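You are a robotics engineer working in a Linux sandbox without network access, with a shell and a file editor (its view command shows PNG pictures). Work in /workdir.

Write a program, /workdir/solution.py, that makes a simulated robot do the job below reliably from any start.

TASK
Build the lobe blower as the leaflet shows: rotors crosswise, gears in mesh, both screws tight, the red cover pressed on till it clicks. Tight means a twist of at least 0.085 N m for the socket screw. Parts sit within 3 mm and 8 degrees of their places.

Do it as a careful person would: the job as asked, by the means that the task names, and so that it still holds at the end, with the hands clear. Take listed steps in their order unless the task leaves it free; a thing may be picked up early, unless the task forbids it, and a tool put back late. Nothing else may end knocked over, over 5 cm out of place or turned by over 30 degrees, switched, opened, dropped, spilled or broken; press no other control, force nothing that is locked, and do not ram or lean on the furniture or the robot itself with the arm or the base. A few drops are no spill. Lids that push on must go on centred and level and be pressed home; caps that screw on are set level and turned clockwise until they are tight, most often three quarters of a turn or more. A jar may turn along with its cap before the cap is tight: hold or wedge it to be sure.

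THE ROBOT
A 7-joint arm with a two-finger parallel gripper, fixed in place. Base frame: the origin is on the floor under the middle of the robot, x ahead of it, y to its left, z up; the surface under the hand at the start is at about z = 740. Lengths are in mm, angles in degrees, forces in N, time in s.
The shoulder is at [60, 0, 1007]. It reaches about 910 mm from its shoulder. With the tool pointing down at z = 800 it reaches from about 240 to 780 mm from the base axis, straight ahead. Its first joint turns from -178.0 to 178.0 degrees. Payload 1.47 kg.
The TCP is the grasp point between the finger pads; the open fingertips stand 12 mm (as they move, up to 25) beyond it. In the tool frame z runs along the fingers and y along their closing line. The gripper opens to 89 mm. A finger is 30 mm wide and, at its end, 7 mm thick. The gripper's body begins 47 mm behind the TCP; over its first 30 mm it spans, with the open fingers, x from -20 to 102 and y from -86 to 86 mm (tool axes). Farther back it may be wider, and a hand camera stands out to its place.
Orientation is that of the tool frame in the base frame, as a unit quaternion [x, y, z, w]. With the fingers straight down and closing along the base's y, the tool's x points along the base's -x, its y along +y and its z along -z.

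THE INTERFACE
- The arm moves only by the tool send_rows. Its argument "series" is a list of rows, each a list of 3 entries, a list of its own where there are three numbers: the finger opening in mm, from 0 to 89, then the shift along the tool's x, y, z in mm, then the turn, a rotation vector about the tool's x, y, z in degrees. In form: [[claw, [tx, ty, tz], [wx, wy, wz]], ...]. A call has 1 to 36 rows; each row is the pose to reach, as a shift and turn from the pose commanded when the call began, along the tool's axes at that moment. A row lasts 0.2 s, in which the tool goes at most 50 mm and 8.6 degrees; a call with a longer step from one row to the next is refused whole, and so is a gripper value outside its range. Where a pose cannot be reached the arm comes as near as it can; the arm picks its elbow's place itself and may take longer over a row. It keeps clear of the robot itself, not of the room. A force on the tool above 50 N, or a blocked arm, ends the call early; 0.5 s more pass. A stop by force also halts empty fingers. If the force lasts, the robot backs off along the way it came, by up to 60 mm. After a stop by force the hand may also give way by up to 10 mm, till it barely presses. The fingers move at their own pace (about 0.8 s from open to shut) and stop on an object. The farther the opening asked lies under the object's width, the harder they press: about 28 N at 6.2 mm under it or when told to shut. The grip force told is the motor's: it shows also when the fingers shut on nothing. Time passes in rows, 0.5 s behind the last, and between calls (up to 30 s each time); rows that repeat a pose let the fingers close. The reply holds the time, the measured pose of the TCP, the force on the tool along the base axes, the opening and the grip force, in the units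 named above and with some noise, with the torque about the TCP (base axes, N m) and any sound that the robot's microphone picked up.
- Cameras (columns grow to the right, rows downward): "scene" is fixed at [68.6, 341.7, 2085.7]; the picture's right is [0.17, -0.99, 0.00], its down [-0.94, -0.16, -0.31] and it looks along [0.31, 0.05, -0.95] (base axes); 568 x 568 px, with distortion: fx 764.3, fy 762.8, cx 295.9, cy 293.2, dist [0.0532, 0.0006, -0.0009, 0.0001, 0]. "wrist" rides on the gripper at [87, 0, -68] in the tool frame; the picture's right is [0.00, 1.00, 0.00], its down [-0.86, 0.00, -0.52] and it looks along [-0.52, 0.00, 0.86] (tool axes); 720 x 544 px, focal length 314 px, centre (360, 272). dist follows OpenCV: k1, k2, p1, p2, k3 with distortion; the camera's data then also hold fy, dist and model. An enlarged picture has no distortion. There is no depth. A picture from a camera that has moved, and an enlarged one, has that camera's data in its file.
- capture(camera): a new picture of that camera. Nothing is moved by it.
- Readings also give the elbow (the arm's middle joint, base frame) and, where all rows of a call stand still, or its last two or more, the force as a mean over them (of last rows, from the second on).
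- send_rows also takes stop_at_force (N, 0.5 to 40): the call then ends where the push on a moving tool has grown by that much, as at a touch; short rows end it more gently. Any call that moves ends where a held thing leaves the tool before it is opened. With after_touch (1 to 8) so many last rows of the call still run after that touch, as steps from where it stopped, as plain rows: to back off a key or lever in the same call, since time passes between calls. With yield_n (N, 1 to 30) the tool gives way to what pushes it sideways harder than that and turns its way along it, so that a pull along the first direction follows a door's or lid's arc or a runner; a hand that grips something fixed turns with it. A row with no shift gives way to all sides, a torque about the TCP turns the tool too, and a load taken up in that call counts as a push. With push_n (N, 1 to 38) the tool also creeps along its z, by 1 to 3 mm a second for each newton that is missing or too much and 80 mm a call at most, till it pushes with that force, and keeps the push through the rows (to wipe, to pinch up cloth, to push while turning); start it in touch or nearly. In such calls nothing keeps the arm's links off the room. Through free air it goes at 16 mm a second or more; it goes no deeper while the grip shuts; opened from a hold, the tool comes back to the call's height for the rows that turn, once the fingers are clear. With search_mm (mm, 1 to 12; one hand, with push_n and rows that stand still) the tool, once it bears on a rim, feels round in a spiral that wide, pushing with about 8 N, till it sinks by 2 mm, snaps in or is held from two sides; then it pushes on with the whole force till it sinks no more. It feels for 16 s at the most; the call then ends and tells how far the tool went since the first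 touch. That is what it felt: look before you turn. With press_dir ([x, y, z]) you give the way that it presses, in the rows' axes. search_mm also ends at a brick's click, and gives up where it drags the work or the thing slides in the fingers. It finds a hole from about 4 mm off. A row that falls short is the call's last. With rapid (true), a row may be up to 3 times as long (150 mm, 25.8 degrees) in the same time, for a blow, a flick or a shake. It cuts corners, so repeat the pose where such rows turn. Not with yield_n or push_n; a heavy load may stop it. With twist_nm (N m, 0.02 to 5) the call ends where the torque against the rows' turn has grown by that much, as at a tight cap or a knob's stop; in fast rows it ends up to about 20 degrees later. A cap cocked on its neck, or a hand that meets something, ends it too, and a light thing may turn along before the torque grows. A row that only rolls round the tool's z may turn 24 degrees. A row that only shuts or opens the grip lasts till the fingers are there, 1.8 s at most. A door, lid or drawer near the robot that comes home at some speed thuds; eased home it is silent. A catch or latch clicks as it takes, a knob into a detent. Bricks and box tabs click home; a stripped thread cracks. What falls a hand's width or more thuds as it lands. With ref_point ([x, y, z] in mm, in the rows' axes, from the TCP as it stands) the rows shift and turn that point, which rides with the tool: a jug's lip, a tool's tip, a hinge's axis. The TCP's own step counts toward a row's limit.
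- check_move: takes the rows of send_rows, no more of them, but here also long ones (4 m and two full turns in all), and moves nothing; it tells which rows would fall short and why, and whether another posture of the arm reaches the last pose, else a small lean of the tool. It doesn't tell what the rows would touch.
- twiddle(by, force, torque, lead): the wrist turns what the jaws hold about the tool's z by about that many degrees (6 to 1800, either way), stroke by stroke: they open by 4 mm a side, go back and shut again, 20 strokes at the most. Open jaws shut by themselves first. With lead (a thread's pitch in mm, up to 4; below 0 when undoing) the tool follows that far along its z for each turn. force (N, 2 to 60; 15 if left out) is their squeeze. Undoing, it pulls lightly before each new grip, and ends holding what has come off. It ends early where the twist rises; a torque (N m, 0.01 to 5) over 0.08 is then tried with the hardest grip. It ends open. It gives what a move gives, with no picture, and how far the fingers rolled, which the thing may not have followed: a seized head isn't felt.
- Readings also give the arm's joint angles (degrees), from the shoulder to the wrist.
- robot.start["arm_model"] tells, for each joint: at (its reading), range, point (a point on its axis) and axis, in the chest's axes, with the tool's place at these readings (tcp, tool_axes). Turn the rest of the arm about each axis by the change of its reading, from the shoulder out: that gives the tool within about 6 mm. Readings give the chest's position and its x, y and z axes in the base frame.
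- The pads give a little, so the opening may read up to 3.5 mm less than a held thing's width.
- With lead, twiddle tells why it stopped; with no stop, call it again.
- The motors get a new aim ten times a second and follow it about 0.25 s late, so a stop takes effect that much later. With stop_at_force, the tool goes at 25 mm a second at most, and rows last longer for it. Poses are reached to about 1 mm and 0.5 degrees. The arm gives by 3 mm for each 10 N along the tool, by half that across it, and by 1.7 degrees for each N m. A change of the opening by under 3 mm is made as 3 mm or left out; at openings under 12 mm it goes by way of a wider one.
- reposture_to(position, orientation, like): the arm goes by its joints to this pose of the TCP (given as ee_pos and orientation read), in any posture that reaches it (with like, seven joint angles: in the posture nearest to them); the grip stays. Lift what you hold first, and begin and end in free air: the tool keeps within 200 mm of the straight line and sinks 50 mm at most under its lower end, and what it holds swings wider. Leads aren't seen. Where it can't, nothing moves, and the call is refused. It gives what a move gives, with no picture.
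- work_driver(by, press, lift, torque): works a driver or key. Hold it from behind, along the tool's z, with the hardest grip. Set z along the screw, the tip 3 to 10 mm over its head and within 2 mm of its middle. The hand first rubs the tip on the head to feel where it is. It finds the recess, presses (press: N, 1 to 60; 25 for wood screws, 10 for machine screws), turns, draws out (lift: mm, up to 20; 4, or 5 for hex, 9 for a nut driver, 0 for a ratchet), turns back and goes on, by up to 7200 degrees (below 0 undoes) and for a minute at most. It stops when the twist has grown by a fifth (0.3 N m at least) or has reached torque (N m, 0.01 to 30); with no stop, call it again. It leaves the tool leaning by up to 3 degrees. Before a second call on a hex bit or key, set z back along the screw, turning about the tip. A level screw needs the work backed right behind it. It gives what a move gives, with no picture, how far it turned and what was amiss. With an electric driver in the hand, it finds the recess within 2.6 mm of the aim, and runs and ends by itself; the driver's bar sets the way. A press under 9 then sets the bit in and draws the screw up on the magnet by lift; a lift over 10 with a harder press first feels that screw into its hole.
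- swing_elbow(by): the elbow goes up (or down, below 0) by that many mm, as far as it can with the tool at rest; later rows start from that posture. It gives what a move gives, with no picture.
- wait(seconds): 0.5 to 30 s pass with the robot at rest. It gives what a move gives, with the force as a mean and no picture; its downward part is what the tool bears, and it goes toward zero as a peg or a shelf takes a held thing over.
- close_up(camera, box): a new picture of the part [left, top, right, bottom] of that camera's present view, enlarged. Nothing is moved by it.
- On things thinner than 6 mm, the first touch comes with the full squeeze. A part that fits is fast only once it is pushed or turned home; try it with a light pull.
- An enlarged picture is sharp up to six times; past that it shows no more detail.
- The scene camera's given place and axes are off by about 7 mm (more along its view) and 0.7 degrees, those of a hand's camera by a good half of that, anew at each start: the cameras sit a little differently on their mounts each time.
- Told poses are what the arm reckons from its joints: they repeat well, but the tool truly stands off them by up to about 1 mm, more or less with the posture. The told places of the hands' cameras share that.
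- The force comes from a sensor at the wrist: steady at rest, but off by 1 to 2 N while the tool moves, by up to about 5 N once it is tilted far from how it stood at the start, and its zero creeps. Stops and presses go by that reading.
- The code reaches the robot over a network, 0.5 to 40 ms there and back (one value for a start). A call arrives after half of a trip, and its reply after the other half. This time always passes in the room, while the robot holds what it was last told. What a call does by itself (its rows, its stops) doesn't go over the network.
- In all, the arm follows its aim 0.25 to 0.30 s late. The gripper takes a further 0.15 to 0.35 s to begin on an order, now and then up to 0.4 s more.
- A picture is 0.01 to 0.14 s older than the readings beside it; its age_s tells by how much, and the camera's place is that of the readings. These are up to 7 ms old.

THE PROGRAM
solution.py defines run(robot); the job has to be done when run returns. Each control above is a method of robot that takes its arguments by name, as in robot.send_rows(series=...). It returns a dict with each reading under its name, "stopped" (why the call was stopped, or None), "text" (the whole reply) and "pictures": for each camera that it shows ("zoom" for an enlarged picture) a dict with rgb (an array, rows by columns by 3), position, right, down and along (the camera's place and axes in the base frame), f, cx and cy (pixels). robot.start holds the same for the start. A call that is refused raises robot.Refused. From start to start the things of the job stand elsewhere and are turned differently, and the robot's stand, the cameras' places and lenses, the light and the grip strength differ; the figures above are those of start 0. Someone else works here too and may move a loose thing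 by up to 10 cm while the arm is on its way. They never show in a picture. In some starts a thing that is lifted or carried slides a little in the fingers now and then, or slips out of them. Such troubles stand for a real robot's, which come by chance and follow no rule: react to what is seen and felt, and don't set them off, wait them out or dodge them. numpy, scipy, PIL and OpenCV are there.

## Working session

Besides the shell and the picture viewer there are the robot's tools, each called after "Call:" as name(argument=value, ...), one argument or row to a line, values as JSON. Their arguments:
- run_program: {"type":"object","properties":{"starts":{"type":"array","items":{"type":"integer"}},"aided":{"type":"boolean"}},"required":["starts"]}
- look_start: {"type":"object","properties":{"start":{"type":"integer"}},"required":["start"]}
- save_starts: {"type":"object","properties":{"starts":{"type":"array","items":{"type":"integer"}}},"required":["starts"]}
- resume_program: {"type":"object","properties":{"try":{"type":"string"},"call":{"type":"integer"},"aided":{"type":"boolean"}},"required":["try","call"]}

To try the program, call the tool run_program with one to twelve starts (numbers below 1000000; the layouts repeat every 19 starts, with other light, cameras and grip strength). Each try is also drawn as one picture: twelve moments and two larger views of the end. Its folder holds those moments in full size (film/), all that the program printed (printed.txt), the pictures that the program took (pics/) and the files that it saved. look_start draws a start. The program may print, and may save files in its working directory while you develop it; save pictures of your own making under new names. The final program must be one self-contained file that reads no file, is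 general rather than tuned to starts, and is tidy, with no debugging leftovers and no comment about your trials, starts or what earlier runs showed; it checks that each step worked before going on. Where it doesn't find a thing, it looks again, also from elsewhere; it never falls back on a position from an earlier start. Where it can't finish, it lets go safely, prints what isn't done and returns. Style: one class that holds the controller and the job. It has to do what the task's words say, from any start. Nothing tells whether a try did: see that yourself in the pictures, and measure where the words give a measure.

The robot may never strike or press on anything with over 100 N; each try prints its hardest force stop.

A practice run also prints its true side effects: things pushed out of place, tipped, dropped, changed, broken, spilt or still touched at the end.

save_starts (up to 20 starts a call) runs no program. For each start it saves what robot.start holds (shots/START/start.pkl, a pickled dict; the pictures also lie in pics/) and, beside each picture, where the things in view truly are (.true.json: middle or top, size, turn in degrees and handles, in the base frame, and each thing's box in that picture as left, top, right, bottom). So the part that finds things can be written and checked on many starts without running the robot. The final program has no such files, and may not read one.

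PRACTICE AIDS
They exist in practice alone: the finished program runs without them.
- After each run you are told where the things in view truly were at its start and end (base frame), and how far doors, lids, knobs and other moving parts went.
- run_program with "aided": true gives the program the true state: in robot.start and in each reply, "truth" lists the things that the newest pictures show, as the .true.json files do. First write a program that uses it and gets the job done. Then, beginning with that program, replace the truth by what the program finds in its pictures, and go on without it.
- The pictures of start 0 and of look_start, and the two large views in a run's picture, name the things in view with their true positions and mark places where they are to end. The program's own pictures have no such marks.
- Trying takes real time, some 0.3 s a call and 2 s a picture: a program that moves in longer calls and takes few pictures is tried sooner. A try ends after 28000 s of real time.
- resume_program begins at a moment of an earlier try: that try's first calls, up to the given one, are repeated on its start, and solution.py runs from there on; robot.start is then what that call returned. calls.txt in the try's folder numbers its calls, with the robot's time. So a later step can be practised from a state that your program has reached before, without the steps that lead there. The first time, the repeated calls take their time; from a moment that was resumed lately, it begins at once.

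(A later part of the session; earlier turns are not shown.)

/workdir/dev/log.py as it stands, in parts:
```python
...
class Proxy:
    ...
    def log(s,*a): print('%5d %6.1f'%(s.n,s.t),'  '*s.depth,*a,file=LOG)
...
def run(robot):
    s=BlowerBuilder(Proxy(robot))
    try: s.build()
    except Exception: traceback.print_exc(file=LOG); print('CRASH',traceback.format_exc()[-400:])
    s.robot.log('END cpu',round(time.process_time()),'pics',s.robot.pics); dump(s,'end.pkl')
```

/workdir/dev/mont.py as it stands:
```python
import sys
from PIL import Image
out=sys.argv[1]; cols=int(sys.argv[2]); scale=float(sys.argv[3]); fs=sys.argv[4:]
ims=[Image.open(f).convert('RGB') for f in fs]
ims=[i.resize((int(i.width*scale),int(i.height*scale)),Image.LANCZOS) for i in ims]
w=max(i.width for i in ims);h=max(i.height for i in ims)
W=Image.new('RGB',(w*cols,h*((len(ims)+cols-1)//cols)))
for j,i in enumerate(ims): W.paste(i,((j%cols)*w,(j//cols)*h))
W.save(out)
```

Call:
run_program(
  starts=[5,2,7],
  aided=true,
)

```text
start 5: the program ran to its end; ended at 429 s after 308 calls; force stops 0; side effects: none; picture: runs/021_start5/film.png
truly, at the start (base frame, mm): blower base plate middle [457.0, 210.0, 752.0], turned 26.0 degrees; rotor casing middle [264.0, 379.0, 758.0], turned 28.0 degrees; head plate middle [671.0, -82.0, 749.0], turned 43.0 degrees; sealed bearing middle [324.0, 614.0, 747.0], turned -56.0 degrees; sealed bearing middle [374.0, 352.0, 747.0], turned 28.0 degrees; dowel pin middle [304.0, 502.0, 781.0], turned -45.0 degrees; lobe rotor middle [378.0, 511.0, 785.0], turned -101.0 degrees; timing gear middle [522.0, 30.0, 748.0], turned -178.0 degrees; sealed bearing middle [194.0, 303.0, 747.0], turned -169.0 degrees; sealed bearing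 middle [122.0, 464.0, 747.0], turned 66.0 degrees; dowel pin middle [332.0, 474.0, 781.0], turned -45.0 degrees; lobe rotor middle [313.0, 263.0, 785.0], turned 164.0 degrees; timing gear middle [566.0, 118.0, 748.0], turned -154.0 degrees; socket screw middle [633.0, 187.0, 775.0], turned -45.0 degrees; socket screw middle [661.0, 159.0, 775.0], turned -45.0 degrees; gear cover middle [333.0, 112.0, 759.0], turned 117.0 degrees
truly, at the end (base frame, mm): blower base plate middle [457.0, 210.0, 752.0], turned 26.0 degrees; rotor casing middle [635.0, 280.0, 758.0], turned 30.0 degrees; head plate middle [671.0, -82.0, 749.0], turned 43.0 degrees; sealed bearing middle [324.0, 614.0, 747.0], turned -56.0 degrees; sealed bearing middle [471.0, 217.0, 757.0], turned 39.0 degrees; dowel pin middle [409.0, 202.0, 795.0], turned -77.0 degrees; lobe rotor middle [378.0, 511.0, 785.0], turned -101.0 degrees; timing gear middle [522.0, 30.0, 748.0], turned -178.0 degrees; sealed bearing middle [443.0, 203.0, 758.0], turned 158.0 degrees; sealed bearing middle [122.0, 464.0, 747.0], turned 66.0 degrees; dowel pin middle [511.0, 219.0, 786.0], turned -108.0 degrees; lobe rotor middle [313.0, 263.0, 785.0], turned 164.0 degrees; timing gear middle [566.0, 118.0, 748.0], turned -154.0 degrees; socket screw middle [633.0, 187.0, 775.0], turned -45.0 degrees; socket screw middle [661.0, 159.0, 775.0], turned -45.0 degrees; gear cover middle [333.0, 112.0, 759.0], turned 117.0 degrees
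Trying again, as the casing met something on its way down.
Trying again, as the casing met something on its way down.
Trying again, as the casing met something on its way down.
Trying again, as the casing met something on its way down.
Giving up, as the casing met something on its way down. Not done: fit a casing, fit a rotor, fit a rotor, fit a head plate, fit a screw, fit a screw, tighten a screw, tighten a screw, put the key back, fit a bearing, fit a bearing, fit a gear, fit a gear, fit a cover.

start 2: the program ran to its end; ended at 618 s after 481 calls; force stops 0; side effects: none; picture: runs/021_start2/film.png
truly, at the start (base frame, mm): blower base plate middle [449.0, 283.0, 752.0], turned -108.0 degrees; rotor casing middle [244.0, 398.0, 758.0], turned -62.0 degrees; head plate middle [607.0, -51.0, 749.0], turned 9.0 degrees; sealed bearing middle [365.0, 377.0, 747.0], turned -45.0 degrees; sealed bearing middle [317.0, 199.0, 747.0], turned 147.0 degrees; dowel pin middle [339.0, 467.0, 781.0], turned -45.0 degrees; lobe rotor middle [53.0, 542.0, 785.0], turned 12.0 degrees; timing gear middle [637.0, 91.0, 748.0], turned 32.0 degrees; sealed bearing middle [101.0, 417.0, 747.0], turned -97.0 degrees; sealed bearing middle [169.0, 506.0, 747.0], turned -146.0 degrees; dowel pin middle [368.0, 438.0, 781.0], turned -45.0 degrees; lobe rotor middle [292.0, 635.0, 785.0], turned -122.0 degrees; timing gear middle [755.0, -77.0, 748.0], turned -166.0 degrees; socket screw middle [668.0, 152.0, 775.0], turned -45.0 degrees; socket screw middle [697.0, 124.0, 775.0], turned -45.0 degrees; gear cover middle [521.0, 61.0, 759.0], turned 119.0 degrees
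truly, at the end (base frame, mm): blower base plate middle [449.0, 283.0, 752.0], turned -108.0 degrees; rotor casing middle [244.0, 398.0, 758.0], turned -62.0 degrees; head plate middle [607.0, -51.0, 749.0], turned 9.0 degrees; sealed bearing middle [453.0, 298.0, 758.0], turned -78.0 degrees; sealed bearing middle [443.0, 268.0, 758.0], turned 143.0 degrees; dowel pin middle [296.0, 313.0, 744.0], turned -171.0 degrees; lobe rotor middle [53.0, 542.0, 785.0], turned 12.0 degrees; timing gear middle [637.0, 91.0, 748.0], turned 32.0 degrees; sealed bearing middle [101.0, 417.0, 747.0], turned -97.0 degrees; sealed bearing middle [169.0, 506.0, 747.0], turned -146.0 degrees; dowel pin middle [479.0, 328.0, 786.0], turned -93.0 degrees; lobe rotor middle [292.0, 635.0, 785.0], turned -122.0 degrees; timing gear middle [755.0, -77.0, 748.0], turned -166.0 degrees; socket screw middle [668.0, 152.0, 775.0], turned -45.0 degrees; socket screw middle [697.0, 124.0, 775.0], turned -45.0 degrees; gear cover middle [521.0, 61.0, 759.0], turned 119.0 degrees
Trying again, as the dowel slipped out of the fingers.
Trying again, as the dowel is nowhere to be seen.
Trying again, as the dowel is nowhere to be seen.
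Trying again, as the dowel is nowhere to be seen.
Giving up, as the dowel is nowhere to be seen. Not done: fit a dowel, fit a casing, fit a rotor, fit a rotor, fit a head plate, fit a screw, fit a screw, tighten a screw, tighten a screw, put the key back, fit a bearing, fit a bearing, fit a gear, fit a gear, fit a cover.

start 7: the program ran to its end; ended at 734 s after 564 calls; force stops 0; side effects: none; picture: runs/021_start7/film.png
truly, at the start (base frame, mm): blower base plate middle [504.0, 306.0, 752.0], turned 70.0 degrees; rotor casing middle [270.0, 318.0, 758.0], turned -125.0 degrees; head plate middle [354.0, 176.0, 749.0], turned 8.0 degrees; sealed bearing middle [315.0, 571.0, 747.0], turned 56.0 degrees; sealed bearing middle [91.0, 447.0, 747.0], turned 88.0 degrees; dowel pin middle [304.0, 502.0, 781.0], turned -45.0 degrees; lobe rotor middle [430.0, 432.0, 785.0], turned -20.0 degrees; timing gear middle [484.0, 91.0, 748.0], turned 113.0 degrees; sealed bearing middle [239.0, 204.0, 747.0], turned -92.0 degrees; sealed bearing middle [68.0, 617.0, 747.0], turned -125.0 degrees; dowel pin middle [332.0, 474.0, 781.0], turned -45.0 degrees; lobe rotor middle [367.0, 642.0, 785.0], turned 165.0 degrees; timing gear middle [660.0, -154.0, 748.0], turned -48.0 degrees; socket screw middle [633.0, 187.0, 775.0], turned -45.0 degrees; socket screw middle [661.0, 159.0, 775.0], turned -45.0 degrees; gear cover middle [528.0, 10.0, 759.0], turned -131.0 degrees
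truly, at the end (base frame, mm): blower base plate middle [504.0, 306.0, 752.0], turned 70.0 degrees; rotor casing middle [503.0, 306.0, 783.0], turned -110.0 degrees; head plate middle [503.0, 305.0, 811.0], turned 70.0 degrees; sealed bearing middle [91.0, 447.0, 747.0], turned 88.0 degrees; dowel pin middle [536.0, 350.0, 786.0], turned -80.0 degrees; lobe rotor middle [498.0, 291.0, 798.0], turned -110.0 degrees; timing gear middle [484.0, 91.0, 748.0], turned 113.0 degrees; sealed bearing middle [68.0, 617.0, 747.0], turned -125.0 degrees; dowel pin middle [471.0, 261.0, 786.0], turned -95.0 degrees; lobe rotor middle [509.0, 321.0, 798.0], turned 160.0 degrees; timing gear middle [660.0, -154.0, 748.0], turned -48.0 degrees; socket screw middle [633.0, 187.0, 775.0], turned -45.0 degrees; socket screw middle [661.0, 159.0, 775.0], turned -45.0 degrees; gear cover middle [528.0, 10.0, 759.0], turned -131.0 degrees; leaflet middle [634.0, 525.0, 873.0], turned -40.0 degrees; hex key middle [707.0, 113.0, 802.0], turned 45.0 degrees
Trying again, as the rotor doesn't sit in its place.
Trying again, as the rotor doesn't sit in its place.
Trying again, as the rotor doesn't sit in its place.
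Trying again, as the arm was stopped on its way.
Backing off again, as the head plate slipped out of the fingers.
Trying again, as the head plate doesn't go home.
Trying again, as there is no way to take the screw.
Trying again, as there is no way to take the screw.
Trying again, as there is no way to take the screw.
Trying again, as there is no way to take the screw.
Giving up, as there is no way to take the screw. Not done: fit a screw, fit a screw, tighten a screw, tighten a screw, put the key back, fit a bearing, fit a bearing, fit a gear, fit a gear, fit a cover.
```

```bash
cd /workdir; cut -c1-190 runs/021_start5/log.txt | grep -v "^      [a-z]" | head -75
```

```text
    0    0.0  > survey 
   18   21.9    > find base
   21   33.2      spot base True pic 7 [0.95] [453.04 209.75 741.58  26.31   0.  ] TRUE d=[ 4.   0.2 -2.1] dyaw=-0.3 tilt=0/0.0 z=[ 0. 25.] 
   41   65.3    calibrate [-1.42  3.23  1.52] [-0.01 -0.15 -0.15] base [ 457.09  209.61  740.43 -153.55    0.  ]TRUE d=[-0.1  0.4 -0.9] dyaw=-0.5 tilt=0/0.0 z=[ 0. 25.] 
   41   65.3  survey 
   41   65.3  > install bearing
   41   65.3    choose_grasp bearing (4, 38) lean 0 fits True r 472 
   44   93.1    spot bearing True pic 18 [1.0, 1.0, 0.86] [374.8  351.92 740.33  -0.     0.  ] TRUE d=[-0.8  0.1 -0.8] dyaw=0.0 tilt=0/0.0 z=[ 0. 15.] 
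   51  105.2    measure_grip True pic 19 [0.9] [-0.3 -0.2  0. ] [ 0.1  0.  -0. ] op 21.6 TRUE d=[ 0.1  0.4 -0.8] dyaw=0.0 tilt=0/0.1 z=[105. 120.] 
   53  107.4    spot base True pic 20 [1.0] [ 457.09  209.76  740.56 -153.54    0.01] TRUE d=[-0.1  0.2 -1.1] dyaw=-0.5 tilt=0/0.0 z=[ 0. 25.] 
   54  107.4    measure_grip True pic 21 [0.91] [-0.1 -0.   0. ] [ 0.  -0.3  0. ] op 21.6 TRUE d=[-0.4  0.3 -0.9] dyaw=0.0 tilt=0/0.3 z=[113. 128.] 
   66  124.0    press z 21.4 short -1.1 F [-0.6 -0.4  6.5]/13 op 21.6 
   69  127.5    press z 18.2 short 0.0 F [-0.9 -0.6 13.1]/15 op 21.6 
   74  134.1    > press_home bearing
   92  157.3      press z 25.3 short -0.2 F [ 0.3  1.2 12.4]/44 op 0.0 
   95  160.8      press z 24.3 short 1.8 F [-1.8 -1.5 21. ]/18 op 0.0 
   99  166.0  > install bearing
   99  166.0    choose_grasp bearing (13, 38) lean 0 fits True r 332 
  102  170.6    spot bearing True pic 22 [0.93] [194.83 302.58 740.27   0.     0.  ] TRUE d=[-0.8  0.4 -0.8] dyaw=0.0 tilt=0/0.0 z=[ 0. 15.] 
  114  187.2    measure_grip True pic 23 [0.92] [-0.4 -0.2  0. ] [ 0.  -0.5  0. ] op 22.1 TRUE d=[ 0.4 -0.1 -0.2] dyaw=0.0 tilt=0/0.2 z=[105. 120.] 
  116  190.1    spot base True pic 24 [1.0] [ 456.98  209.71  740.52 -153.52    0.01] TRUE d=[ 0.   0.3 -1. ] dyaw=-0.5 tilt=0/0.0 z=[ 0. 25.] 
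  117  190.1    measure_grip True pic 25 [0.93] [-0.1 -0.   0. ] [-0.  -0.2  0. ] op 22.1 TRUE d=[-0.6  0.5 -0.4] dyaw=0.0 tilt=0/0.3 z=[112. 127.] 
  125  202.5    press z 21.6 short -0.9 F [1.2 1.1 7.3]/13 op 22.1 
  128  206.1    press z 19.8 short 1.7 F [-0.8 -0.5 15.1]/15 op 22.1 
  133  212.6    > press_home bearing
  152  237.0      press z 25.5 short 0.0 F [ 0.2  0.5 17.8]/44 op 0.0 
  155  240.6      press z 24.4 short 1.9 F [-0.3 -0.7 24. ]/24 op 0.0 
  159  245.9  > install dowel
  159  245.9    choose_grasp dowel (322, 24) lean 0 fits True r 547 
  162  249.9    spot dowel True pic 26 [0.97] [332.4  473.34 745.42 134.8    0.29] TRUE d=[-0.4  0.5 -0.4] dyaw=0.0 tilt=0/0.3 z=[ 5. 77.] 
  170  261.0    measure_grip True pic 27 [0.92] [ 0.3 -0.1  0. ] [-0.6  0.5 -0. ] op 7.6 TRUE d=[-0.1  0.5 -0.1] dyaw=0.0 tilt=0/0.7 z=[106. 178.] 
  172  263.9    spot base True pic 28 [1.0] [ 457.15  209.56  740.78 -153.5     0.02] TRUE d=[-0.1  0.4 -1.3] dyaw=-0.5 tilt=0/0.0 z=[ 0. 25.] 
  173  263.9    measure_grip True pic 29 [0.96] [-0.   0.1  0. ] [-0.2 -0.   0. ] op 7.6 TRUE d=[ 0.7  0.2 -0.9] dyaw=0.0 tilt=1/0.4 z=[111. 183.] 
  185  280.2    press z 22.3 short 0.3 F [-0.2 -0.1  0.3]/6 op 7.6 
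  197  294.4    press z 9.5 short 0.6 F [ 0.   0.2 22.1]/22 op 7.6 
  203  301.0    standing dowel -1.4 pic 30 [0.55, 0.86] TRUE d=[-0.3 -0.8 -0.8] dyaw=0.0 tilt=1/0.0 z=[10. 82.] 
  204  301.0    standing dowel -1.3 pic 31 [0.58, 0.9] TRUE d=[-0.3 -0.8 -0.8] dyaw=0.0 tilt=1/0.0 z=[10. 82.] 
  204  301.0  > install dowel
  204  301.0    choose_grasp dowel (292, 24) lean 0 fits True r 558 
  207  305.3    spot dowel True pic 32 [0.98] [303.98 501.63 745.41 134.8    0.71] TRUE d=[-0.3  0.  -0.4] dyaw=0.0 tilt=0/0.7 z=[ 5. 77.] 
  215  316.4    measure_grip True pic 33 [0.7, 0.84] [ 1.5 -0.1 -0.5] [-0.5  9.7  0.9] op 7.6 TRUE d=[ 2.7  3.9 -0.2] dyaw=0.0 tilt=0/9.1 z=[106. 178.] 
  217  319.7    spot base True pic 34 [1.0] [ 457.29  209.88  740.81 -153.52    0.02] TRUE d=[-0.3  0.1 -1.3] dyaw=-0.5 tilt=0/0.0 z=[ 0. 25.] 
  218  319.7    measure_grip True pic 35 [0.81] [ 0.1  0.1 -0. ] [-0.2  0.1  0.5] op 7.6 TRUE d=[ 3.9  1.9 -0.9] dyaw=0.0 tilt=9/0.7 z=[113. 186.] 
  227  332.8    press z 22.2 short 0.2 F [ 1.1  0.5 -0.1]/6 op 7.6 
  233  339.9    press z 19.8 short 10.9 F [-0.5 -0.4 23.9]/22 op 7.6 
  239  346.5    standing dowel -1.5 pic 36 [0.81, 0.81] TRUE d=[4.8 2.3 8.2] dyaw=0.0 tilt=10/0.0 z=[19. 91.] 
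  240  346.5    standing dowel -1.6 pic 37 [0.83, 0.83] TRUE d=[4.8 2.3 8.2] dyaw=0.0 tilt=10/0.0 z=[19. 91.] 
  240  346.5  > install casing
  240  346.5    choose_grasp casing (7, 74) lean 0 fits True r 431 
  243  349.7    spot casing True pic 38 [0.99] [264.64 378.64 740.02  28.36   0.01] TRUE d=[-0.6  0.4 -0.5] dyaw=-0.4 tilt=0/0.0 z=[ 0. 37.] 
  251  363.4    measure_grip True pic 39 [0.95] [-0.5  0.  -0.1] [-0.2 -0.2  0. ] op 58.0 TRUE d=[-0.5  0.5  0.1] dyaw=-0.4 tilt=0/0.3 z=[105. 142.] 
  254  365.9    spot base True pic 40 [0.89] [ 457.44  209.76  740.51 -153.58    0.02] TRUE d=[-0.4  0.2 -1. ] dyaw=-0.4 tilt=0/0.0 z=[ 0. 25.] 
  255  365.9    measure_grip True pic 41 [0.97] [ 0.1 -0.1 -0. ] [0.2 0.1 0.1] op 58.0 TRUE d=[ 0.2 -0.1 -0.2] dyaw=-0.2 tilt=0/0.1 z=[112. 149.] 
  257  369.4    STOP send_rows stopped in row 5: the force on the tool changed by as much as was asked; the commanded pose now lies on the ro F [-0.1, 0.5, -3.0]
  257  369.4    RAISE hover RuntimeError('the casing met something on its way down')
  257  369.4  > back_off 
  259  371.8  > install casing
  262  374.1    spot base True pic 42 [0.88] [ 457.39  209.53  740.57 -153.59    0.01] TRUE d=[-0.4  0.5 -1.1] dyaw=-0.4 tilt=0/0.0 z=[ 0. 25.] 
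  263  374.1    measure_grip True pic 43 [0.95] [-0.1 -0.1 -0. ] [ 0.1 -0.2 -0. ] op 58.0 TRUE d=[-0.3 -0.2 -0.4] dyaw=-0.4 tilt=0/0.4 z=[112. 150.] 
  265  377.7    STOP send_rows stopped in row 5: the force on the tool changed by as much as was asked; the commanded pose now lies on the ro F [-0.1, -0.4, -2.2]
  265  377.7    RAISE hover RuntimeError('the casing met something on its way down')
  265  377.7  > back_off 
  267  380.1  > install casing
  270  382.4    spot base True pic 44 [0.88] [ 457.22  209.78  740.33 -153.59    0.02] TRUE d=[-0.2  0.2 -0.8] dyaw=-0.4 tilt=0/0.0 z=[ 0. 25.] 
  271  382.4    measure_grip True pic 45 [0.96] [-0.  0. -0.] [ 0.  -0.1 -0. ] op 58.0 TRUE d=[ 0.  -0.4 -0.2] dyaw=-0.3 tilt=0/0.2 z=[113. 151.] 
  273  385.9    STOP send_rows stopped in row 5: the force on the tool changed by as much as was asked; the commanded pose now lies on the ro F [0.5, -0.3, -2.6]
  273  385.9    RAISE hover RuntimeError('the casing met something on its way down')
  273  385.9  > back_off 
  275  388.3  > install casing
  278  390.6    spot base True pic 46 [0.88] [ 457.43  209.6   740.3  -153.57    0.03] TRUE d=[-0.4  0.4 -0.8] dyaw=-0.4 tilt=0/0.0 z=[ 0. 25.] 
  279  390.6    measure_grip True pic 47 [0.97] [-0.1  0.  -0. ] [-0.  -0.2 -0. ] op 58.0 TRUE d=[ 0.3  0.2 -0.6] dyaw=-0.3 tilt=0/0.3 z=[113. 150.] 
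  281  393.9    STOP send_rows stopped in row 5: the force on the tool changed by as much as was asked; the commanded pose now lies on the ro F [-0.2, -0.4, -2.1]
  281  393.9    RAISE hover RuntimeError('the casing met something on its way down')
  281  393.9  > back_off 
  283  396.3  > install casing
```

```bash
cd /workdir && cat > dev/lg.sh <<'EOF'
#!/bin/bash
# usage: lg.sh run from to
awk -v a=$2 -v b=$3 '$1>=a && $1<=b' /workdir/runs/$1/log.txt | sed -e 's/stopped in row/row/; s/: the force on the tool changed by as much.*F \[/ guard F [/; s/  */ /g' | cut -c1-${4:-170}
EOF
chmod +x dev/lg.sh; dev/lg.sh 021_start2 150 330 | head -36; echo; dev/lg.sh 021_start7 230 600 | grep -v "spot base" | head -70; python3 dev/mont.py pics/m.png 4 0.55 runs/021_start5/pics/0{32,33,35,36}_zoom.png; ls runs/021_start5/pics | head -50 | tail -8
```

```text
 173 246.6 press z 25.3 short -0.2 F [ 0.6 1.3 17.1]/44 op 0.0 
 176 250.1 press z 25.2 short 2.7 F [ 2.1 1.6 23.4]/23 op 0.0 
 180 255.4 > install dowel
 180 255.4 choose_grasp dowel (322, 24) lean 0 fits True r 536 
 183 258.9 spot dowel True pic 25 [0.95] [367.76 439.03 745.25 134.8 0.06] TRUE d=[ 0.2 -1. -0.2] dyaw=0.0 tilt=0/0.1 z=[ 5. 77.] 
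 191 269.9 measure_grip True pic 26 [0.98] [-0.2 -0. -0. ] [-0.1 0.1 -0. ] op 7.5 TRUE d=[ 0.1 -0.7 -0.6] dyaw=0.0 tilt=0/0.4 z=[105. 177.] 
 194 273.4 spot base True pic 27 [1.0] [ 448.67 283.07 740.11 -108.17 0.03] TRUE d=[ 0.3 -0.1 -0.6] dyaw=0.2 tilt=0/0.0 z=[ 0. 25.] 
 195 273.4 measure_grip True pic 28 [0.98] [-0. 0. 0.] [-0. -0. -0.] op 7.5 TRUE d=[-0.5 0.2 0. ] dyaw=0.0 tilt=0/0.1 z=[113. 185.] 
 204 286.6 press z 22.2 short 0.2 F [-0.4 -0.8 2.6]/6 op 7.5 
 216 300.6 press z 9.6 short 1.2 F [-1.2 -0.6 23.6]/22 op 7.5 
 222 307.1 standing dowel -0.3 pic 29 [0.95, 0.93] TRUE d=[-0.5 -0.7 -0.1] dyaw=0.0 tilt=0/0.0 z=[10. 82.] 
 223 307.1 standing dowel -0.2 pic 30 [0.95, 0.97] TRUE d=[-0.5 -0.7 -0.1] dyaw=0.0 tilt=0/0.0 z=[10. 82.] 
 223 307.1 > install dowel
 223 307.1 choose_grasp dowel (292, 24) lean 0 fits True r 544 
 226 310.6 spot dowel True pic 31 [1.0] [339.21 466.96 745.27 134.8 0.14] TRUE d=[-0.3 0. -0.3] dyaw=0.0 tilt=0/0.1 z=[ 5. 77.] 
 236 323.6 measure_grip True pic 32 [0.96] [ 0.5 0.2 -0. ] [-0.3 0.3 0. ] op 7.5 TRUE d=[ 0. -0.6 -0.4] dyaw=0.0 tilt=0/0.2 z=[105. 177.] 
 237 325.3 HEARD ['heard: thud']
 237 325.3 STOP send_rows row 6: the held thing left the tool; the commanded pose is now the measured one F [-0.8, -0.1, 0.1]
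 237 325.3 RAISE read RuntimeError('the dowel slipped out of the fingers')
 237 325.3 > back_off 
 240 328.6 > install dowel
 240 328.6 > find dowel
 251 341.4 spot dowel False pic 36 [0.3] [363.62 433.53 745.26 134.8 0. ] TRUE d=[ -67.6 -120.5 -37.3] dyaw=0.0 tilt=90/0.0 z=[-2. 10.] 
 254 343.9 spot dowel False pic 37 [0.33] [289.71 509.18 745.26 134.8 0. ] TRUE d=[ 6.3 -196.2 -37.3] dyaw=0.0 tilt=90/0.0 z=[-2. 10.] 
 274 369.1 spot dowel False pic 44 [0.36] [290.91 509.18 745.26 134.8 0. ] TRUE d=[ 5.1 -196.2 -37.3] dyaw=0.0 tilt=90/0.0 z=[-2. 10.] 
 277 371.3 spot dowel False pic 45 [0.1] [243.83 554.15 745.26 134.8 0. ] TRUE d=[ 52.2 -241.2 -37.3] dyaw=0.0 tilt=90/0.0 z=[-2. 10.] 
 296 399.6 spot dowel False pic 52 [0.29] [360.17 438.22 745.26 134.8 0. ] TRUE d=[ -64.2 -125.2 -37.3] dyaw=0.0 tilt=90/0.0 z=[-2. 10.] 
 299 401.9 spot dowel False pic 53 [0.21] [299. 499.79 745.26 134.8 0. ] TRUE d=[ -3. -186.8 -37.3] dyaw=0.0 tilt=90/0.0 z=[-2. 10.] 
 299 401.9 RAISE find RuntimeError('the dowel is nowhere to be seen')
 299 401.9 > back_off 
 302 404.9 > install dowel
 302 404.9 > find dowel
 314 418.2 spot dowel False pic 57 [0.13] [249.83 556.55 745.26 134.8 0. ] TRUE d=[ 46.2 -243.6 -37.3] dyaw=0.0 tilt=90/0.0 z=[-2. 10.] 
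 317 420.7 spot dowel False pic 58 [0.16] [340.23 465.51 745.26 134.8 0. ] TRUE d=[ -44.2 -152.5 -37.3] dyaw=0.0 tilt=90/0.0 z=[-2. 10.] 

 233 324.8 standing dowel -0.7 pic 29 [0.97, 0.97] TRUE d=[-0.1 -0.5 -0.4] dyaw=0.0 tilt=1/0.0 z=[10. 82.] 
 234 324.8 standing dowel -0.8 pic 30 [0.98, 0.98] TRUE d=[-0.1 -0.5 -0.4] dyaw=0.0 tilt=1/0.0 z=[10. 82.] 
 234 324.8 > install dowel
 234 324.8 choose_grasp dowel (307, 24) lean 0 fits True r 559 
 236 327.7 spot dowel True pic 31 [0.98] [304.04 501.95 745.37 134.8 0.46] TRUE d=[-0.2 -0.2 -0.4] dyaw=0.0 tilt=0/0.5 z=[ 5. 77.] 
 243 337.8 measure_grip True pic 32 [0.97] [-0.1 -0.1 -0. ] [ 0.6 0.5 -0. ] op 8.0 TRUE d=[-0. -0.3 -0.8] dyaw=0.0 tilt=0/0.9 z=[105. 177.] 
 247 341.3 measure_grip True pic 34 [0.96] [-0. 0.1 0. ] [ 0.2 0.3 -0. ] op 8.0 TRUE d=[-0.2 0.8 -0.5] dyaw=0.0 tilt=0/0.5 z=[113. 185.] 
 262 360.9 press z 22.3 short 0.3 F [-1.2 -1.1 9.4]/6 op 8.0 
 274 374.9 press z 9.4 short 0.9 F [ 1. 0.1 22.3]/22 op 8.0 
 280 381.6 standing dowel 0.2 pic 35 [0.93, 0.93] TRUE d=[ 0.2 0.5 -0.4] dyaw=0.0 tilt=1/0.1 z=[10. 82.] 
 281 381.6 standing dowel -0.0 pic 36 [0.95, 0.95] TRUE d=[ 0.2 0.5 -0.4] dyaw=0.0 tilt=1/0.1 z=[10. 82.] 
 281 381.6 > install casing
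 281 381.6 choose_grasp casing (7, 74) lean 0 fits True r 381 
 284 385.2 spot casing True pic 37 [0.98] [269.99 317.61 740.02 54.79 0.01] TRUE d=[ 0. 0.4 -0.5] dyaw=0.2 tilt=0/0.0 z=[ 0. 37.] 
 292 398.6 measure_grip True pic 38 [0.99] [-0.4 0.1 0. ] [ 0.1 -0.1 0. ] op 58.0 TRUE d=[-0.4 0.2 -0.3] dyaw=0.0 tilt=0/0.1 z=[106. 143.] 
 296 401.2 measure_grip True pic 40 [0.96] [0. 0. 0.] [-0. -0. 0.] op 58.0 TRUE d=[-0.2 0.1 -0.6] dyaw=0.4 tilt=0/0.2 z=[113. 150.] 
 304 411.0 press z 78.6 short 0.1 F [ 0. -0.1 -0.3]/6 op 58.0 
 309 420.1 press z 24.6 short 1.6 F [-0.1 -1.2 10.4]/9 op 58.0 
 311 422.0 > draw_near 
 315 426.5 standing casing -0.4 pic 41 [0.98, 0.98] TRUE d=[-0.5 0.3 -0.4] dyaw=-0.7 tilt=0/0.1 z=[25. 62.] 
 315 426.5 > install rotor
 315 426.5 choose_grasp rotor (262, 26) lean 0 fits True r 569 
 318 429.3 spot rotor True pic 42 [0.93] [429.94 431.73 740.3 159.76 0.01] TRUE d=[ 0.1 0.3 -0.8] dyaw=0.2 tilt=0/0.0 z=[ 0. 91.] 
 326 440.3 measure_grip True pic 43 [0.93] [-0.2 0.3 0. ] [-0.3 0.5 -0. ] op 9.6 TRUE d=[ 0.1 0.3 -0.1] dyaw=0.1 tilt=0/0.5 z=[105. 197.] 
 330 444.5 measure_grip True pic 45 [0.93] [ 0.1 -0.1 -0. ] [0.2 0.1 0.2] op 9.6 TRUE d=[-0.2 -0.1 0.2] dyaw=-0.3 tilt=1/0.3 z=[113. 204.] 
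 344 461.5 press z 47.0 short -0.5 F [ 0.3 -0.3 -0.1]/6 op 9.6 
 349 468.4 press z 21.1 short -0.4 F [ 0.4 0.2 -0.1]/6 op 9.6 
 355 475.4 press z 12.9 short 1.1 F [-1.6 -1.6 9.9]/7 op 9.6 
 361 481.5 standing rotor 2.1 pic 46 [0.63, 0.97] TRUE d=[-0.3 -0. -0.2] dyaw=0.2 tilt=0/0.1 z=[ 13. 104.] 
 365 484.1 standing rotor 2.2 pic 48 [0.55, 0.83] TRUE d=[-0.2 0.3 -0.1] dyaw=0.2 tilt=0/0.1 z=[ 13. 104.] 
 365 484.1 RAISE install RuntimeError("the rotor doesn't sit in its place")
 365 484.1 > back_off 
 368 487.9 > install rotor
 369 487.9 standing rotor 2.1 pic 49 [0.53, 0.83] TRUE d=[-0.2 0.3 -0.1] dyaw=0.2 tilt=0/0.1 z=[ 13. 104.] 
 373 489.9 standing rotor 1.9 pic 51 [0.57, 0.82] TRUE d=[-0.4 0.2 0. ] dyaw=0.2 tilt=0/0.1 z=[ 13. 104.] 
 373 489.9 RAISE install RuntimeError("the rotor doesn't sit in its place")
 373 489.9 > back_off 
 376 493.6 > install rotor
 377 493.6 standing rotor 1.9 pic 52 [0.58, 0.82] TRUE d=[-0.4 0.2 0. ] dyaw=0.2 tilt=0/0.1 z=[ 13. 104.] 
 381 495.6 standing rotor 1.4 pic 54 [0.56, 0.93] TRUE d=[-0.3 0.1 -0.1] dyaw=0.2 tilt=0/0.1 z=[ 13. 104.] 
 381 495.6 RAISE install RuntimeError("the rotor doesn't sit in its place")
 381 495.6 > back_off 
 384 499.4 > install rotor
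 385 499.4 standing rotor 1.5 pic 55 [0.65, 0.93] TRUE d=[-0.3 0.1 -0.1] dyaw=0.2 tilt=0/0.1 z=[ 13. 104.] 
 389 501.4 standing rotor 1.0 pic 57 [0.54, 0.89] TRUE d=[-0.5 0.4 -0.3] dyaw=0.2 tilt=0/0.1 z=[ 13. 104.] 
 389 501.4 > install rotor
 389 501.4 choose_grasp rotor (261, 26) lean 7 fits True r 712 
 391 505.4 spot rotor True pic 58 [0.93] [366.46 642.28 740.31 165.28 0.01] TRUE d=[ 0.5 -0.3 -0.8] dyaw=-0.3 tilt=0/0.0 z=[ 0. 91.] 
 398 515.5 measure_grip True pic 59 [0.9] [0.1 0.2 0.1] [-0.2 0.3 -0.1] op 9.6 TRUE d=[-0.2 0.2 -0.1] dyaw=-0.3 tilt=0/0.2 z=[104. 195.] 
 401 518.9 measure_grip True pic 61 [0.89] [ 0. -0. 0.] [0.1 0.1 0.1] op 9.6 TRUE d=[-0.3 0.7 -0.8] dyaw=0.3 tilt=0/0.1 z=[121. 212.] 
 409 530.3 press z 46.9 short -0.6 F [-0.1 -0.2 0.1]/6 op 9.6 
 414 537.2 press z 20.2 short -1.3 F [0.1 0. 0.1]/6 op 9.6 
 419 543.1 press z 13.1 short 1.5 F [-0.6 -0.8 7.9]/7 op 9.6 
 425 549.1 standing rotor 0.6 pic 62 [0.5, 0.56] TRUE d=[-0. -0.2 -0. ] dyaw=0.2 tilt=0/0.1 z=[ 13. 104.] 
 425 549.1 > install head plate
 425 549.1 choose_grasp head plate (7, 74) lean 0 fits True r 343 
 427 551.5 spot head plate True pic 63 [0.99] [354.03 176.28 740.18 8. 0. ] TRUE d=[-0. -0.3 -0.2] dyaw=0.0 tilt=0/0.0 z=[ 0. 18.] 
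 434 564.3 measure_grip True pic 64 [0.68, 0.66] [-0.1 0.2 -0.1] [-0.3 -0.4 -0.2] op 58.0 TRUE d=[ 0.4 -0.2 0.1] dyaw=0.1 tilt=0/0.7 z=[108. 126.] 
 435 567.2 STOP send_rows row 9: the held thing left the tool; the commanded pose is now the measured one F [-0.6, -0.4, 0.2]
 435 567.2 RAISE travel RuntimeError('the arm was stopped on its way')
 435 567.2 > back_off 
 436 568.2 RAISE read RuntimeError('the head plate slipped out of the fingers')
 438 570.1 > install head plate
 438 570.1 > find head plate
 446 581.7 spot head plate True pic 68 [0.81] [400.32 356.34 740.32 54.83 0. ] TRUE d=[-0.3 -0.3 -0.3] dyaw=0.2 tilt=0/0.0 z=[ 0. 18.] 
 446 581.7 choose_grasp head plate (93, 87) lean 0 fits False r 493 
 448 583.4 spot head plate True pic 69 [0.89] [400.22 356.48 740.14 54.84 0. ] TRUE d=[-0.2 -0.5 -0.1] dyaw=0.2 tilt=0/0.0 z=[ 0. 18.] 
 455 596.0 measure_grip True pic 70 [0.79] [-0.3 0.1 -0.1] [ 0.1 -0.2 0.1] op 70.8 TRUE d=[ 0.2 -0. -0.6] dyaw=0.2 tilt=0/0.3 z=[105. 124.] 
 455 596.0 > park 
 456 596.0 measure_grip True pic 71 [0.81] [ 0. 0. -0.] [ 0. -0. 0.] op 70.8 TRUE d=[ 0.2 -0. -0.6] dyaw=0.3 tilt=0/0.3 z=[105. 123.] 
065_zoom.json
065_zoom.png
066_zoom.json
066_zoom.png
122_zoom.json
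122_zoom.png
135_zoom.json
135_zoom.pngTraceback (most recent call last):
  File "/workdir/dev/mont.py", line 4, in <module>
    ims=[Image.open(f).convert('RGB') for f in fs]
         ~~~~~~~~~~^^^
    fp = builtins.open(filename, "rb")
FileNotFoundError: [Errno 2] No such file or directory: 'runs/021_start5/pics/032_zoom.png'
```

```bash
cd /workdir && dev/lg.sh 021_start7 455 600 | grep -v "spot base" | head -24; ls runs/021_start5/pics | tr '\n' ' ' | sed 's/_zoom.json//g; s/[0-9]*_wrist.json//g' | cut -c1-900; python3 dev/mont.py pics/m.png 3 0.7 runs/021_start5/pics/{170,215,218,239}_zoom.png runs/021_start7/pics/{361,434}_zoom.png
```

```text
 455 596.0 measure_grip True pic 70 [0.79] [-0.3 0.1 -0.1] [ 0.1 -0.2 0.1] op 70.8 TRUE d=[ 0.2 -0. -0.6] dyaw=0.2 tilt=0/0.3 z=[105. 124.] 
 455 596.0 > park 
 456 596.0 measure_grip True pic 71 [0.81] [ 0. 0. -0.] [ 0. -0. 0.] op 70.8 TRUE d=[ 0.2 -0. -0.6] dyaw=0.3 tilt=0/0.3 z=[105. 123.] 
 467 613.6 press z -0.1 short 1.4 F [ 0.2 -1.4 6.2]/6 op 70.8 
 472 620.3 choose_grasp head plate (7, 74) lean 0 fits True r 365 
 475 624.4 spot head plate True pic 72 [0.98] [273.43 295.63 740.57 -30.19 0.01] TRUE d=[-0.4 -0.6 -0.6] dyaw=0.2 tilt=0/0.0 z=[ 0. 18.] 
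 484 638.9 measure_grip True pic 73 [0.77] [-0. 0.1 0.1] [0.1 0.3 0.1] op 58.0 TRUE d=[ 0.2 0.4 -0.1] dyaw=0.3 tilt=0/0.1 z=[107. 125.] 
 487 642.5 measure_grip True pic 75 [0.61, 0.69] [-0.2 0. 0.5] [ 0.1 -0.3 -0.1] op 58.0 TRUE d=[-0.9 0.2 0.5] dyaw=0.2 tilt=0/0.2 z=[122. 141.] 
 499 656.4 press z 100.8 short 0.3 F [ 0.4 -0.2 0.4]/6 op 58.0 
 504 662.9 press z 80.8 short -0.7 F [-0.5 0.7 0. ]/6 op 58.0 
 506 665.2 press z 77.7 short 0.2 F [-0.7 -0.4 -0.2]/6 op 58.0 
 510 670.5 press z 64.9 short 4.5 F [-0.2 0. 11.4]/9 op 58.0 
 512 672.5 RAISE install RuntimeError("the head plate doesn't go home")
 512 672.5 > back_off 
 514 675.4 > install head plate
 517 676.8 measure_grip True pic 77 [0.37, 0.65] [0. 0. 3.1] [ 0.1 -0.1 0. ] op 58.0 TRUE d=[-0.1 0.6 0.3] dyaw=0.3 tilt=0/0.0 z=[118. 136.] 
 529 690.7 press z 100.1 short -0.4 F [ 0.1 -0.3 0.2]/6 op 58.0 
 534 697.1 press z 81.3 short -0.2 F [ 0.2 -0.2 0. ]/6 op 58.0 
 536 699.5 press z 77.0 short -0.5 F [ 0.2 0. -0.1]/6 op 58.0 
 542 707.1 press z 61.7 short 1.5 F [-1.4 -1.2 11.9]/9 op 58.0 
 548 713.4 standing head plate -0.7 pic 78 [0.6, 0.6] TRUE d=[-1.1 -0.5 -0.1] dyaw=0.3 tilt=0/0.1 z=[62. 80.] 
 548 713.4 > install screw
 548 713.4 RAISE choose_grasp RuntimeError('there is no way to take the screw')
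 548 713.4 > back_off 
000_scene.json 000_scene.png  000_wrist.png  004_wrist.png  007_wrist.png  010_wrist.png  014_wrist.png  017_wrist.png  021_wrist.png 025 025_zoom.png 028 028_zoom.png 030 030_zoom.png 033 033_zoom.png 035 035_zoom.png 038 038_zoom.png 040 040_zoom.png 042 042_zoom.png 045 045_zoom.png 048 048_zoom.png 050 050_zoom.png 054 054_zoom.png 063 063_zoom.png 065 065_zoom.png 066 066_zoom.png 122 122_zoom.png 135 135_zoom.png 138 138_zoom.png 139 139_zoom.png 189 189_zoom.png 197 197_zoom.png 200 200_zoom.png 201 201_zoom.png 233 233_zoom.png 234 234_zoom.png 237 237_zoom.png 246 246_zoom.png 248 248_zoom.png 249 249_zoom.png 272 272_zoom.png 273 273_zoom.png 276 276_zoom.png 284 284_zoom.png 288 288_zoom.png 289 289_zoom.png 296 296_zoom.png 297 297_zoom.png 304 304_zoom.png 305 305_zoom.png 313 313_zoom.png 314 314_zoom.png 321 321_zoom.png 322 322_zoom.png 327 327_zoom.png Traceback (most recent call last):
  File "/workdir/dev/mont.py", line 4, in <module>
    ims=[Image.open(f).convert('RGB') for f in fs]
         ~~~~~~~~~~^^^
    fp = builtins.open(filename, "rb")
FileNotFoundError: [Errno 2] No such file or directory: 'runs/021_start5/pics/170_zoom.png'
```

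View /workdir/pics/m.png

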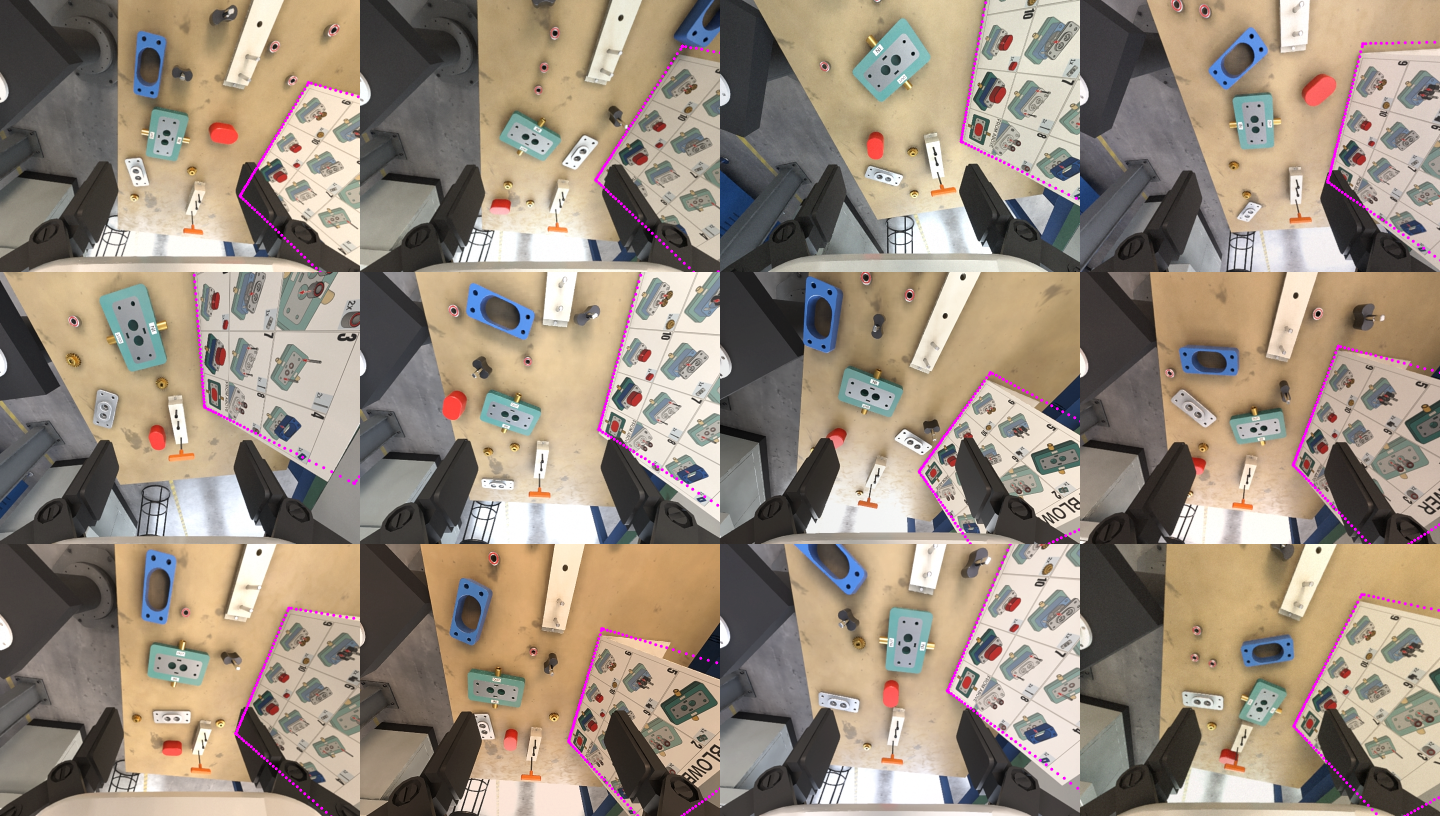

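```bash
cd /workdir && cat > dev/pv.py <<'EOF'
import sys,glob,subprocess
# pv.py cols scale run:pic,pic ...
fs=[]
for a in sys.argv[3:]:
    r,ks=a.split(':'); L=[f for f in sorted(glob.glob(f'/workdir/runs/{r}/pics/*.png'),key=lambda f:int(f.split('/')[-1].split('_')[0])) if not f.split('/')[-1].startswith('000')]
    fs+=[L[int(k)-1] for k in ks.split(',')]
subprocess.run(['python3','/workdir/dev/mont.py','/workdir/pics/m.png',sys.argv[1],sys.argv[2]]+fs)
EOF
python3 dev/pv.py 4 0.6 021_start5:27,33,35,36 021_start7:46,64,75,77; head -30 runs/021_start5/calls.txt | tail -12; grep -A22 survey runs/021_start7/log.txt | grep "^      [a-z]"
```

```text
19 32.3 s send_rows
20 33.2 s swing_elbow
21 33.2 s close_up
22 40.6 s send_rows
23 40.6 s close_up
24 43.5 s send_rows
25 43.5 s close_up
26 46.3 s send_rows
27 46.4 s close_up
28 49.2 s send_rows
29 49.2 s close_up
30 52.1 s send_rows
      base [503.56 305.86 740.39  69.81   0.  ] 
      leaflet [631.1  524.9  874.39 -40.    55.  ] 
      dowel rack [270.   537.14 740.39 134.8    0.  ] 
      screw rack [841.55 386.51 740.39  26.02   0.  ] 
      key [706.75 113.4  745.39  41.     0.  ] 
      dowel [332.37 474.38 745.39 134.8    0.  ] 
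      dowel [304.19 502.76 745.39 134.8    0.  ] 
      screw [839.45 385.51 745.39  26.02   0.  ] 
      screw [786.12 367.18 745.39  26.02   0.  ] 
      casing [269.42 317.82 740.39  55.07   0.  ] 
      cover [527.59  10.82 740.39  51.02   0.  ] 
      head plate [353.65 176.37 740.39   7.74   0.  ] 
      rotor [366.63 642.87 740.39 164.9    0.  ] 
      rotor [430.11 432.19 740.39 160.04   0.  ] 
      gear [ 660.   -153.4   740.39  142.      0.  ] 
      gear [483.02  91.09 740.39  42.55   0.  ] 
      bearing [238.91 204.   740.39   0.     0.  ] 
      bearing [ 68.   617.51 740.39   0.     0.  ] 
      bearing [314.91 571.51 740.39   0.     0.  ] 
      bearing [ 90.91 447.51 740.39   0.     0.  ]  cpu 26
```

View /workdir/pics/m.png

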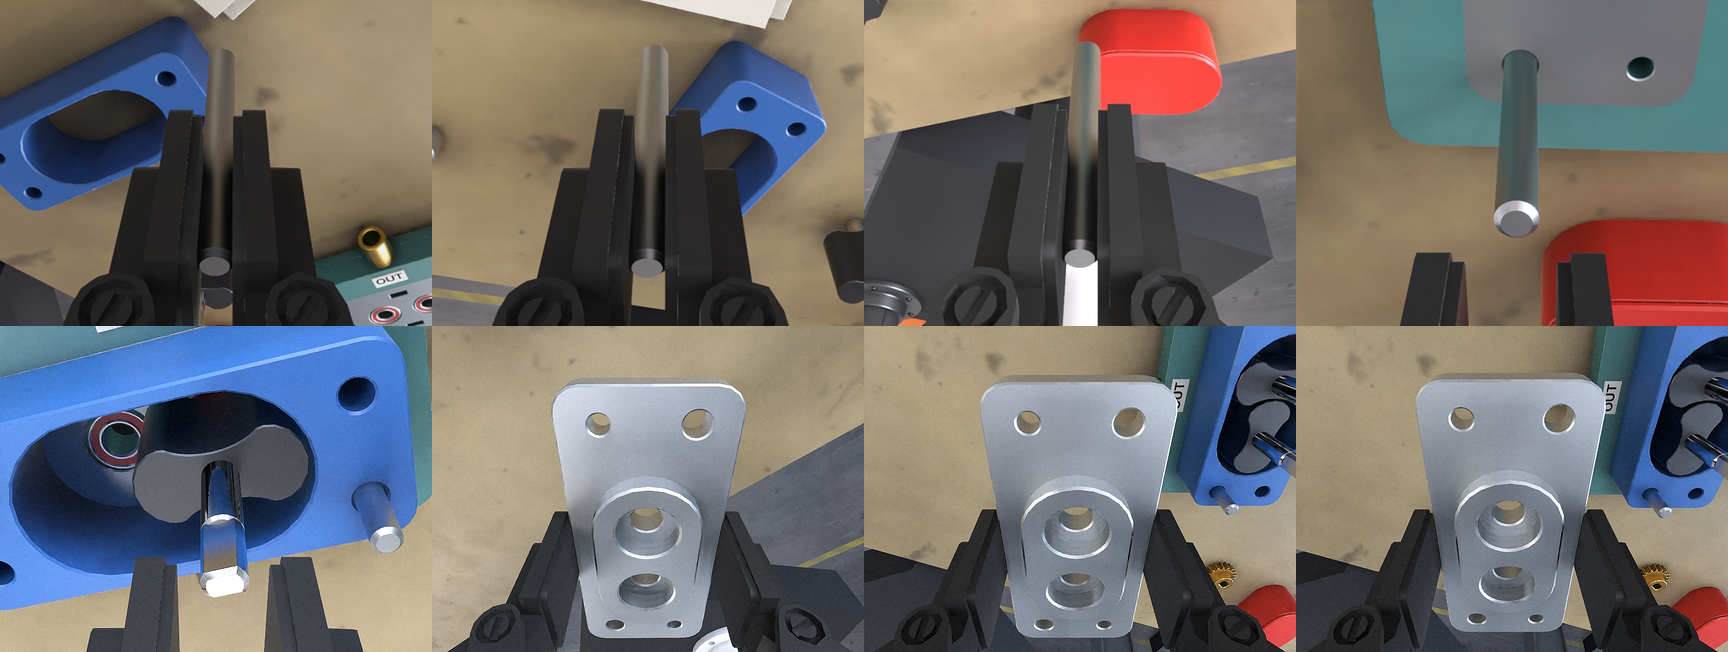

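```bash
cd /workdir && python3 dev/pv.py 3 0.8 021_start2:33,34,35 021_start7:1,2,3
```

```text
(no output)
```

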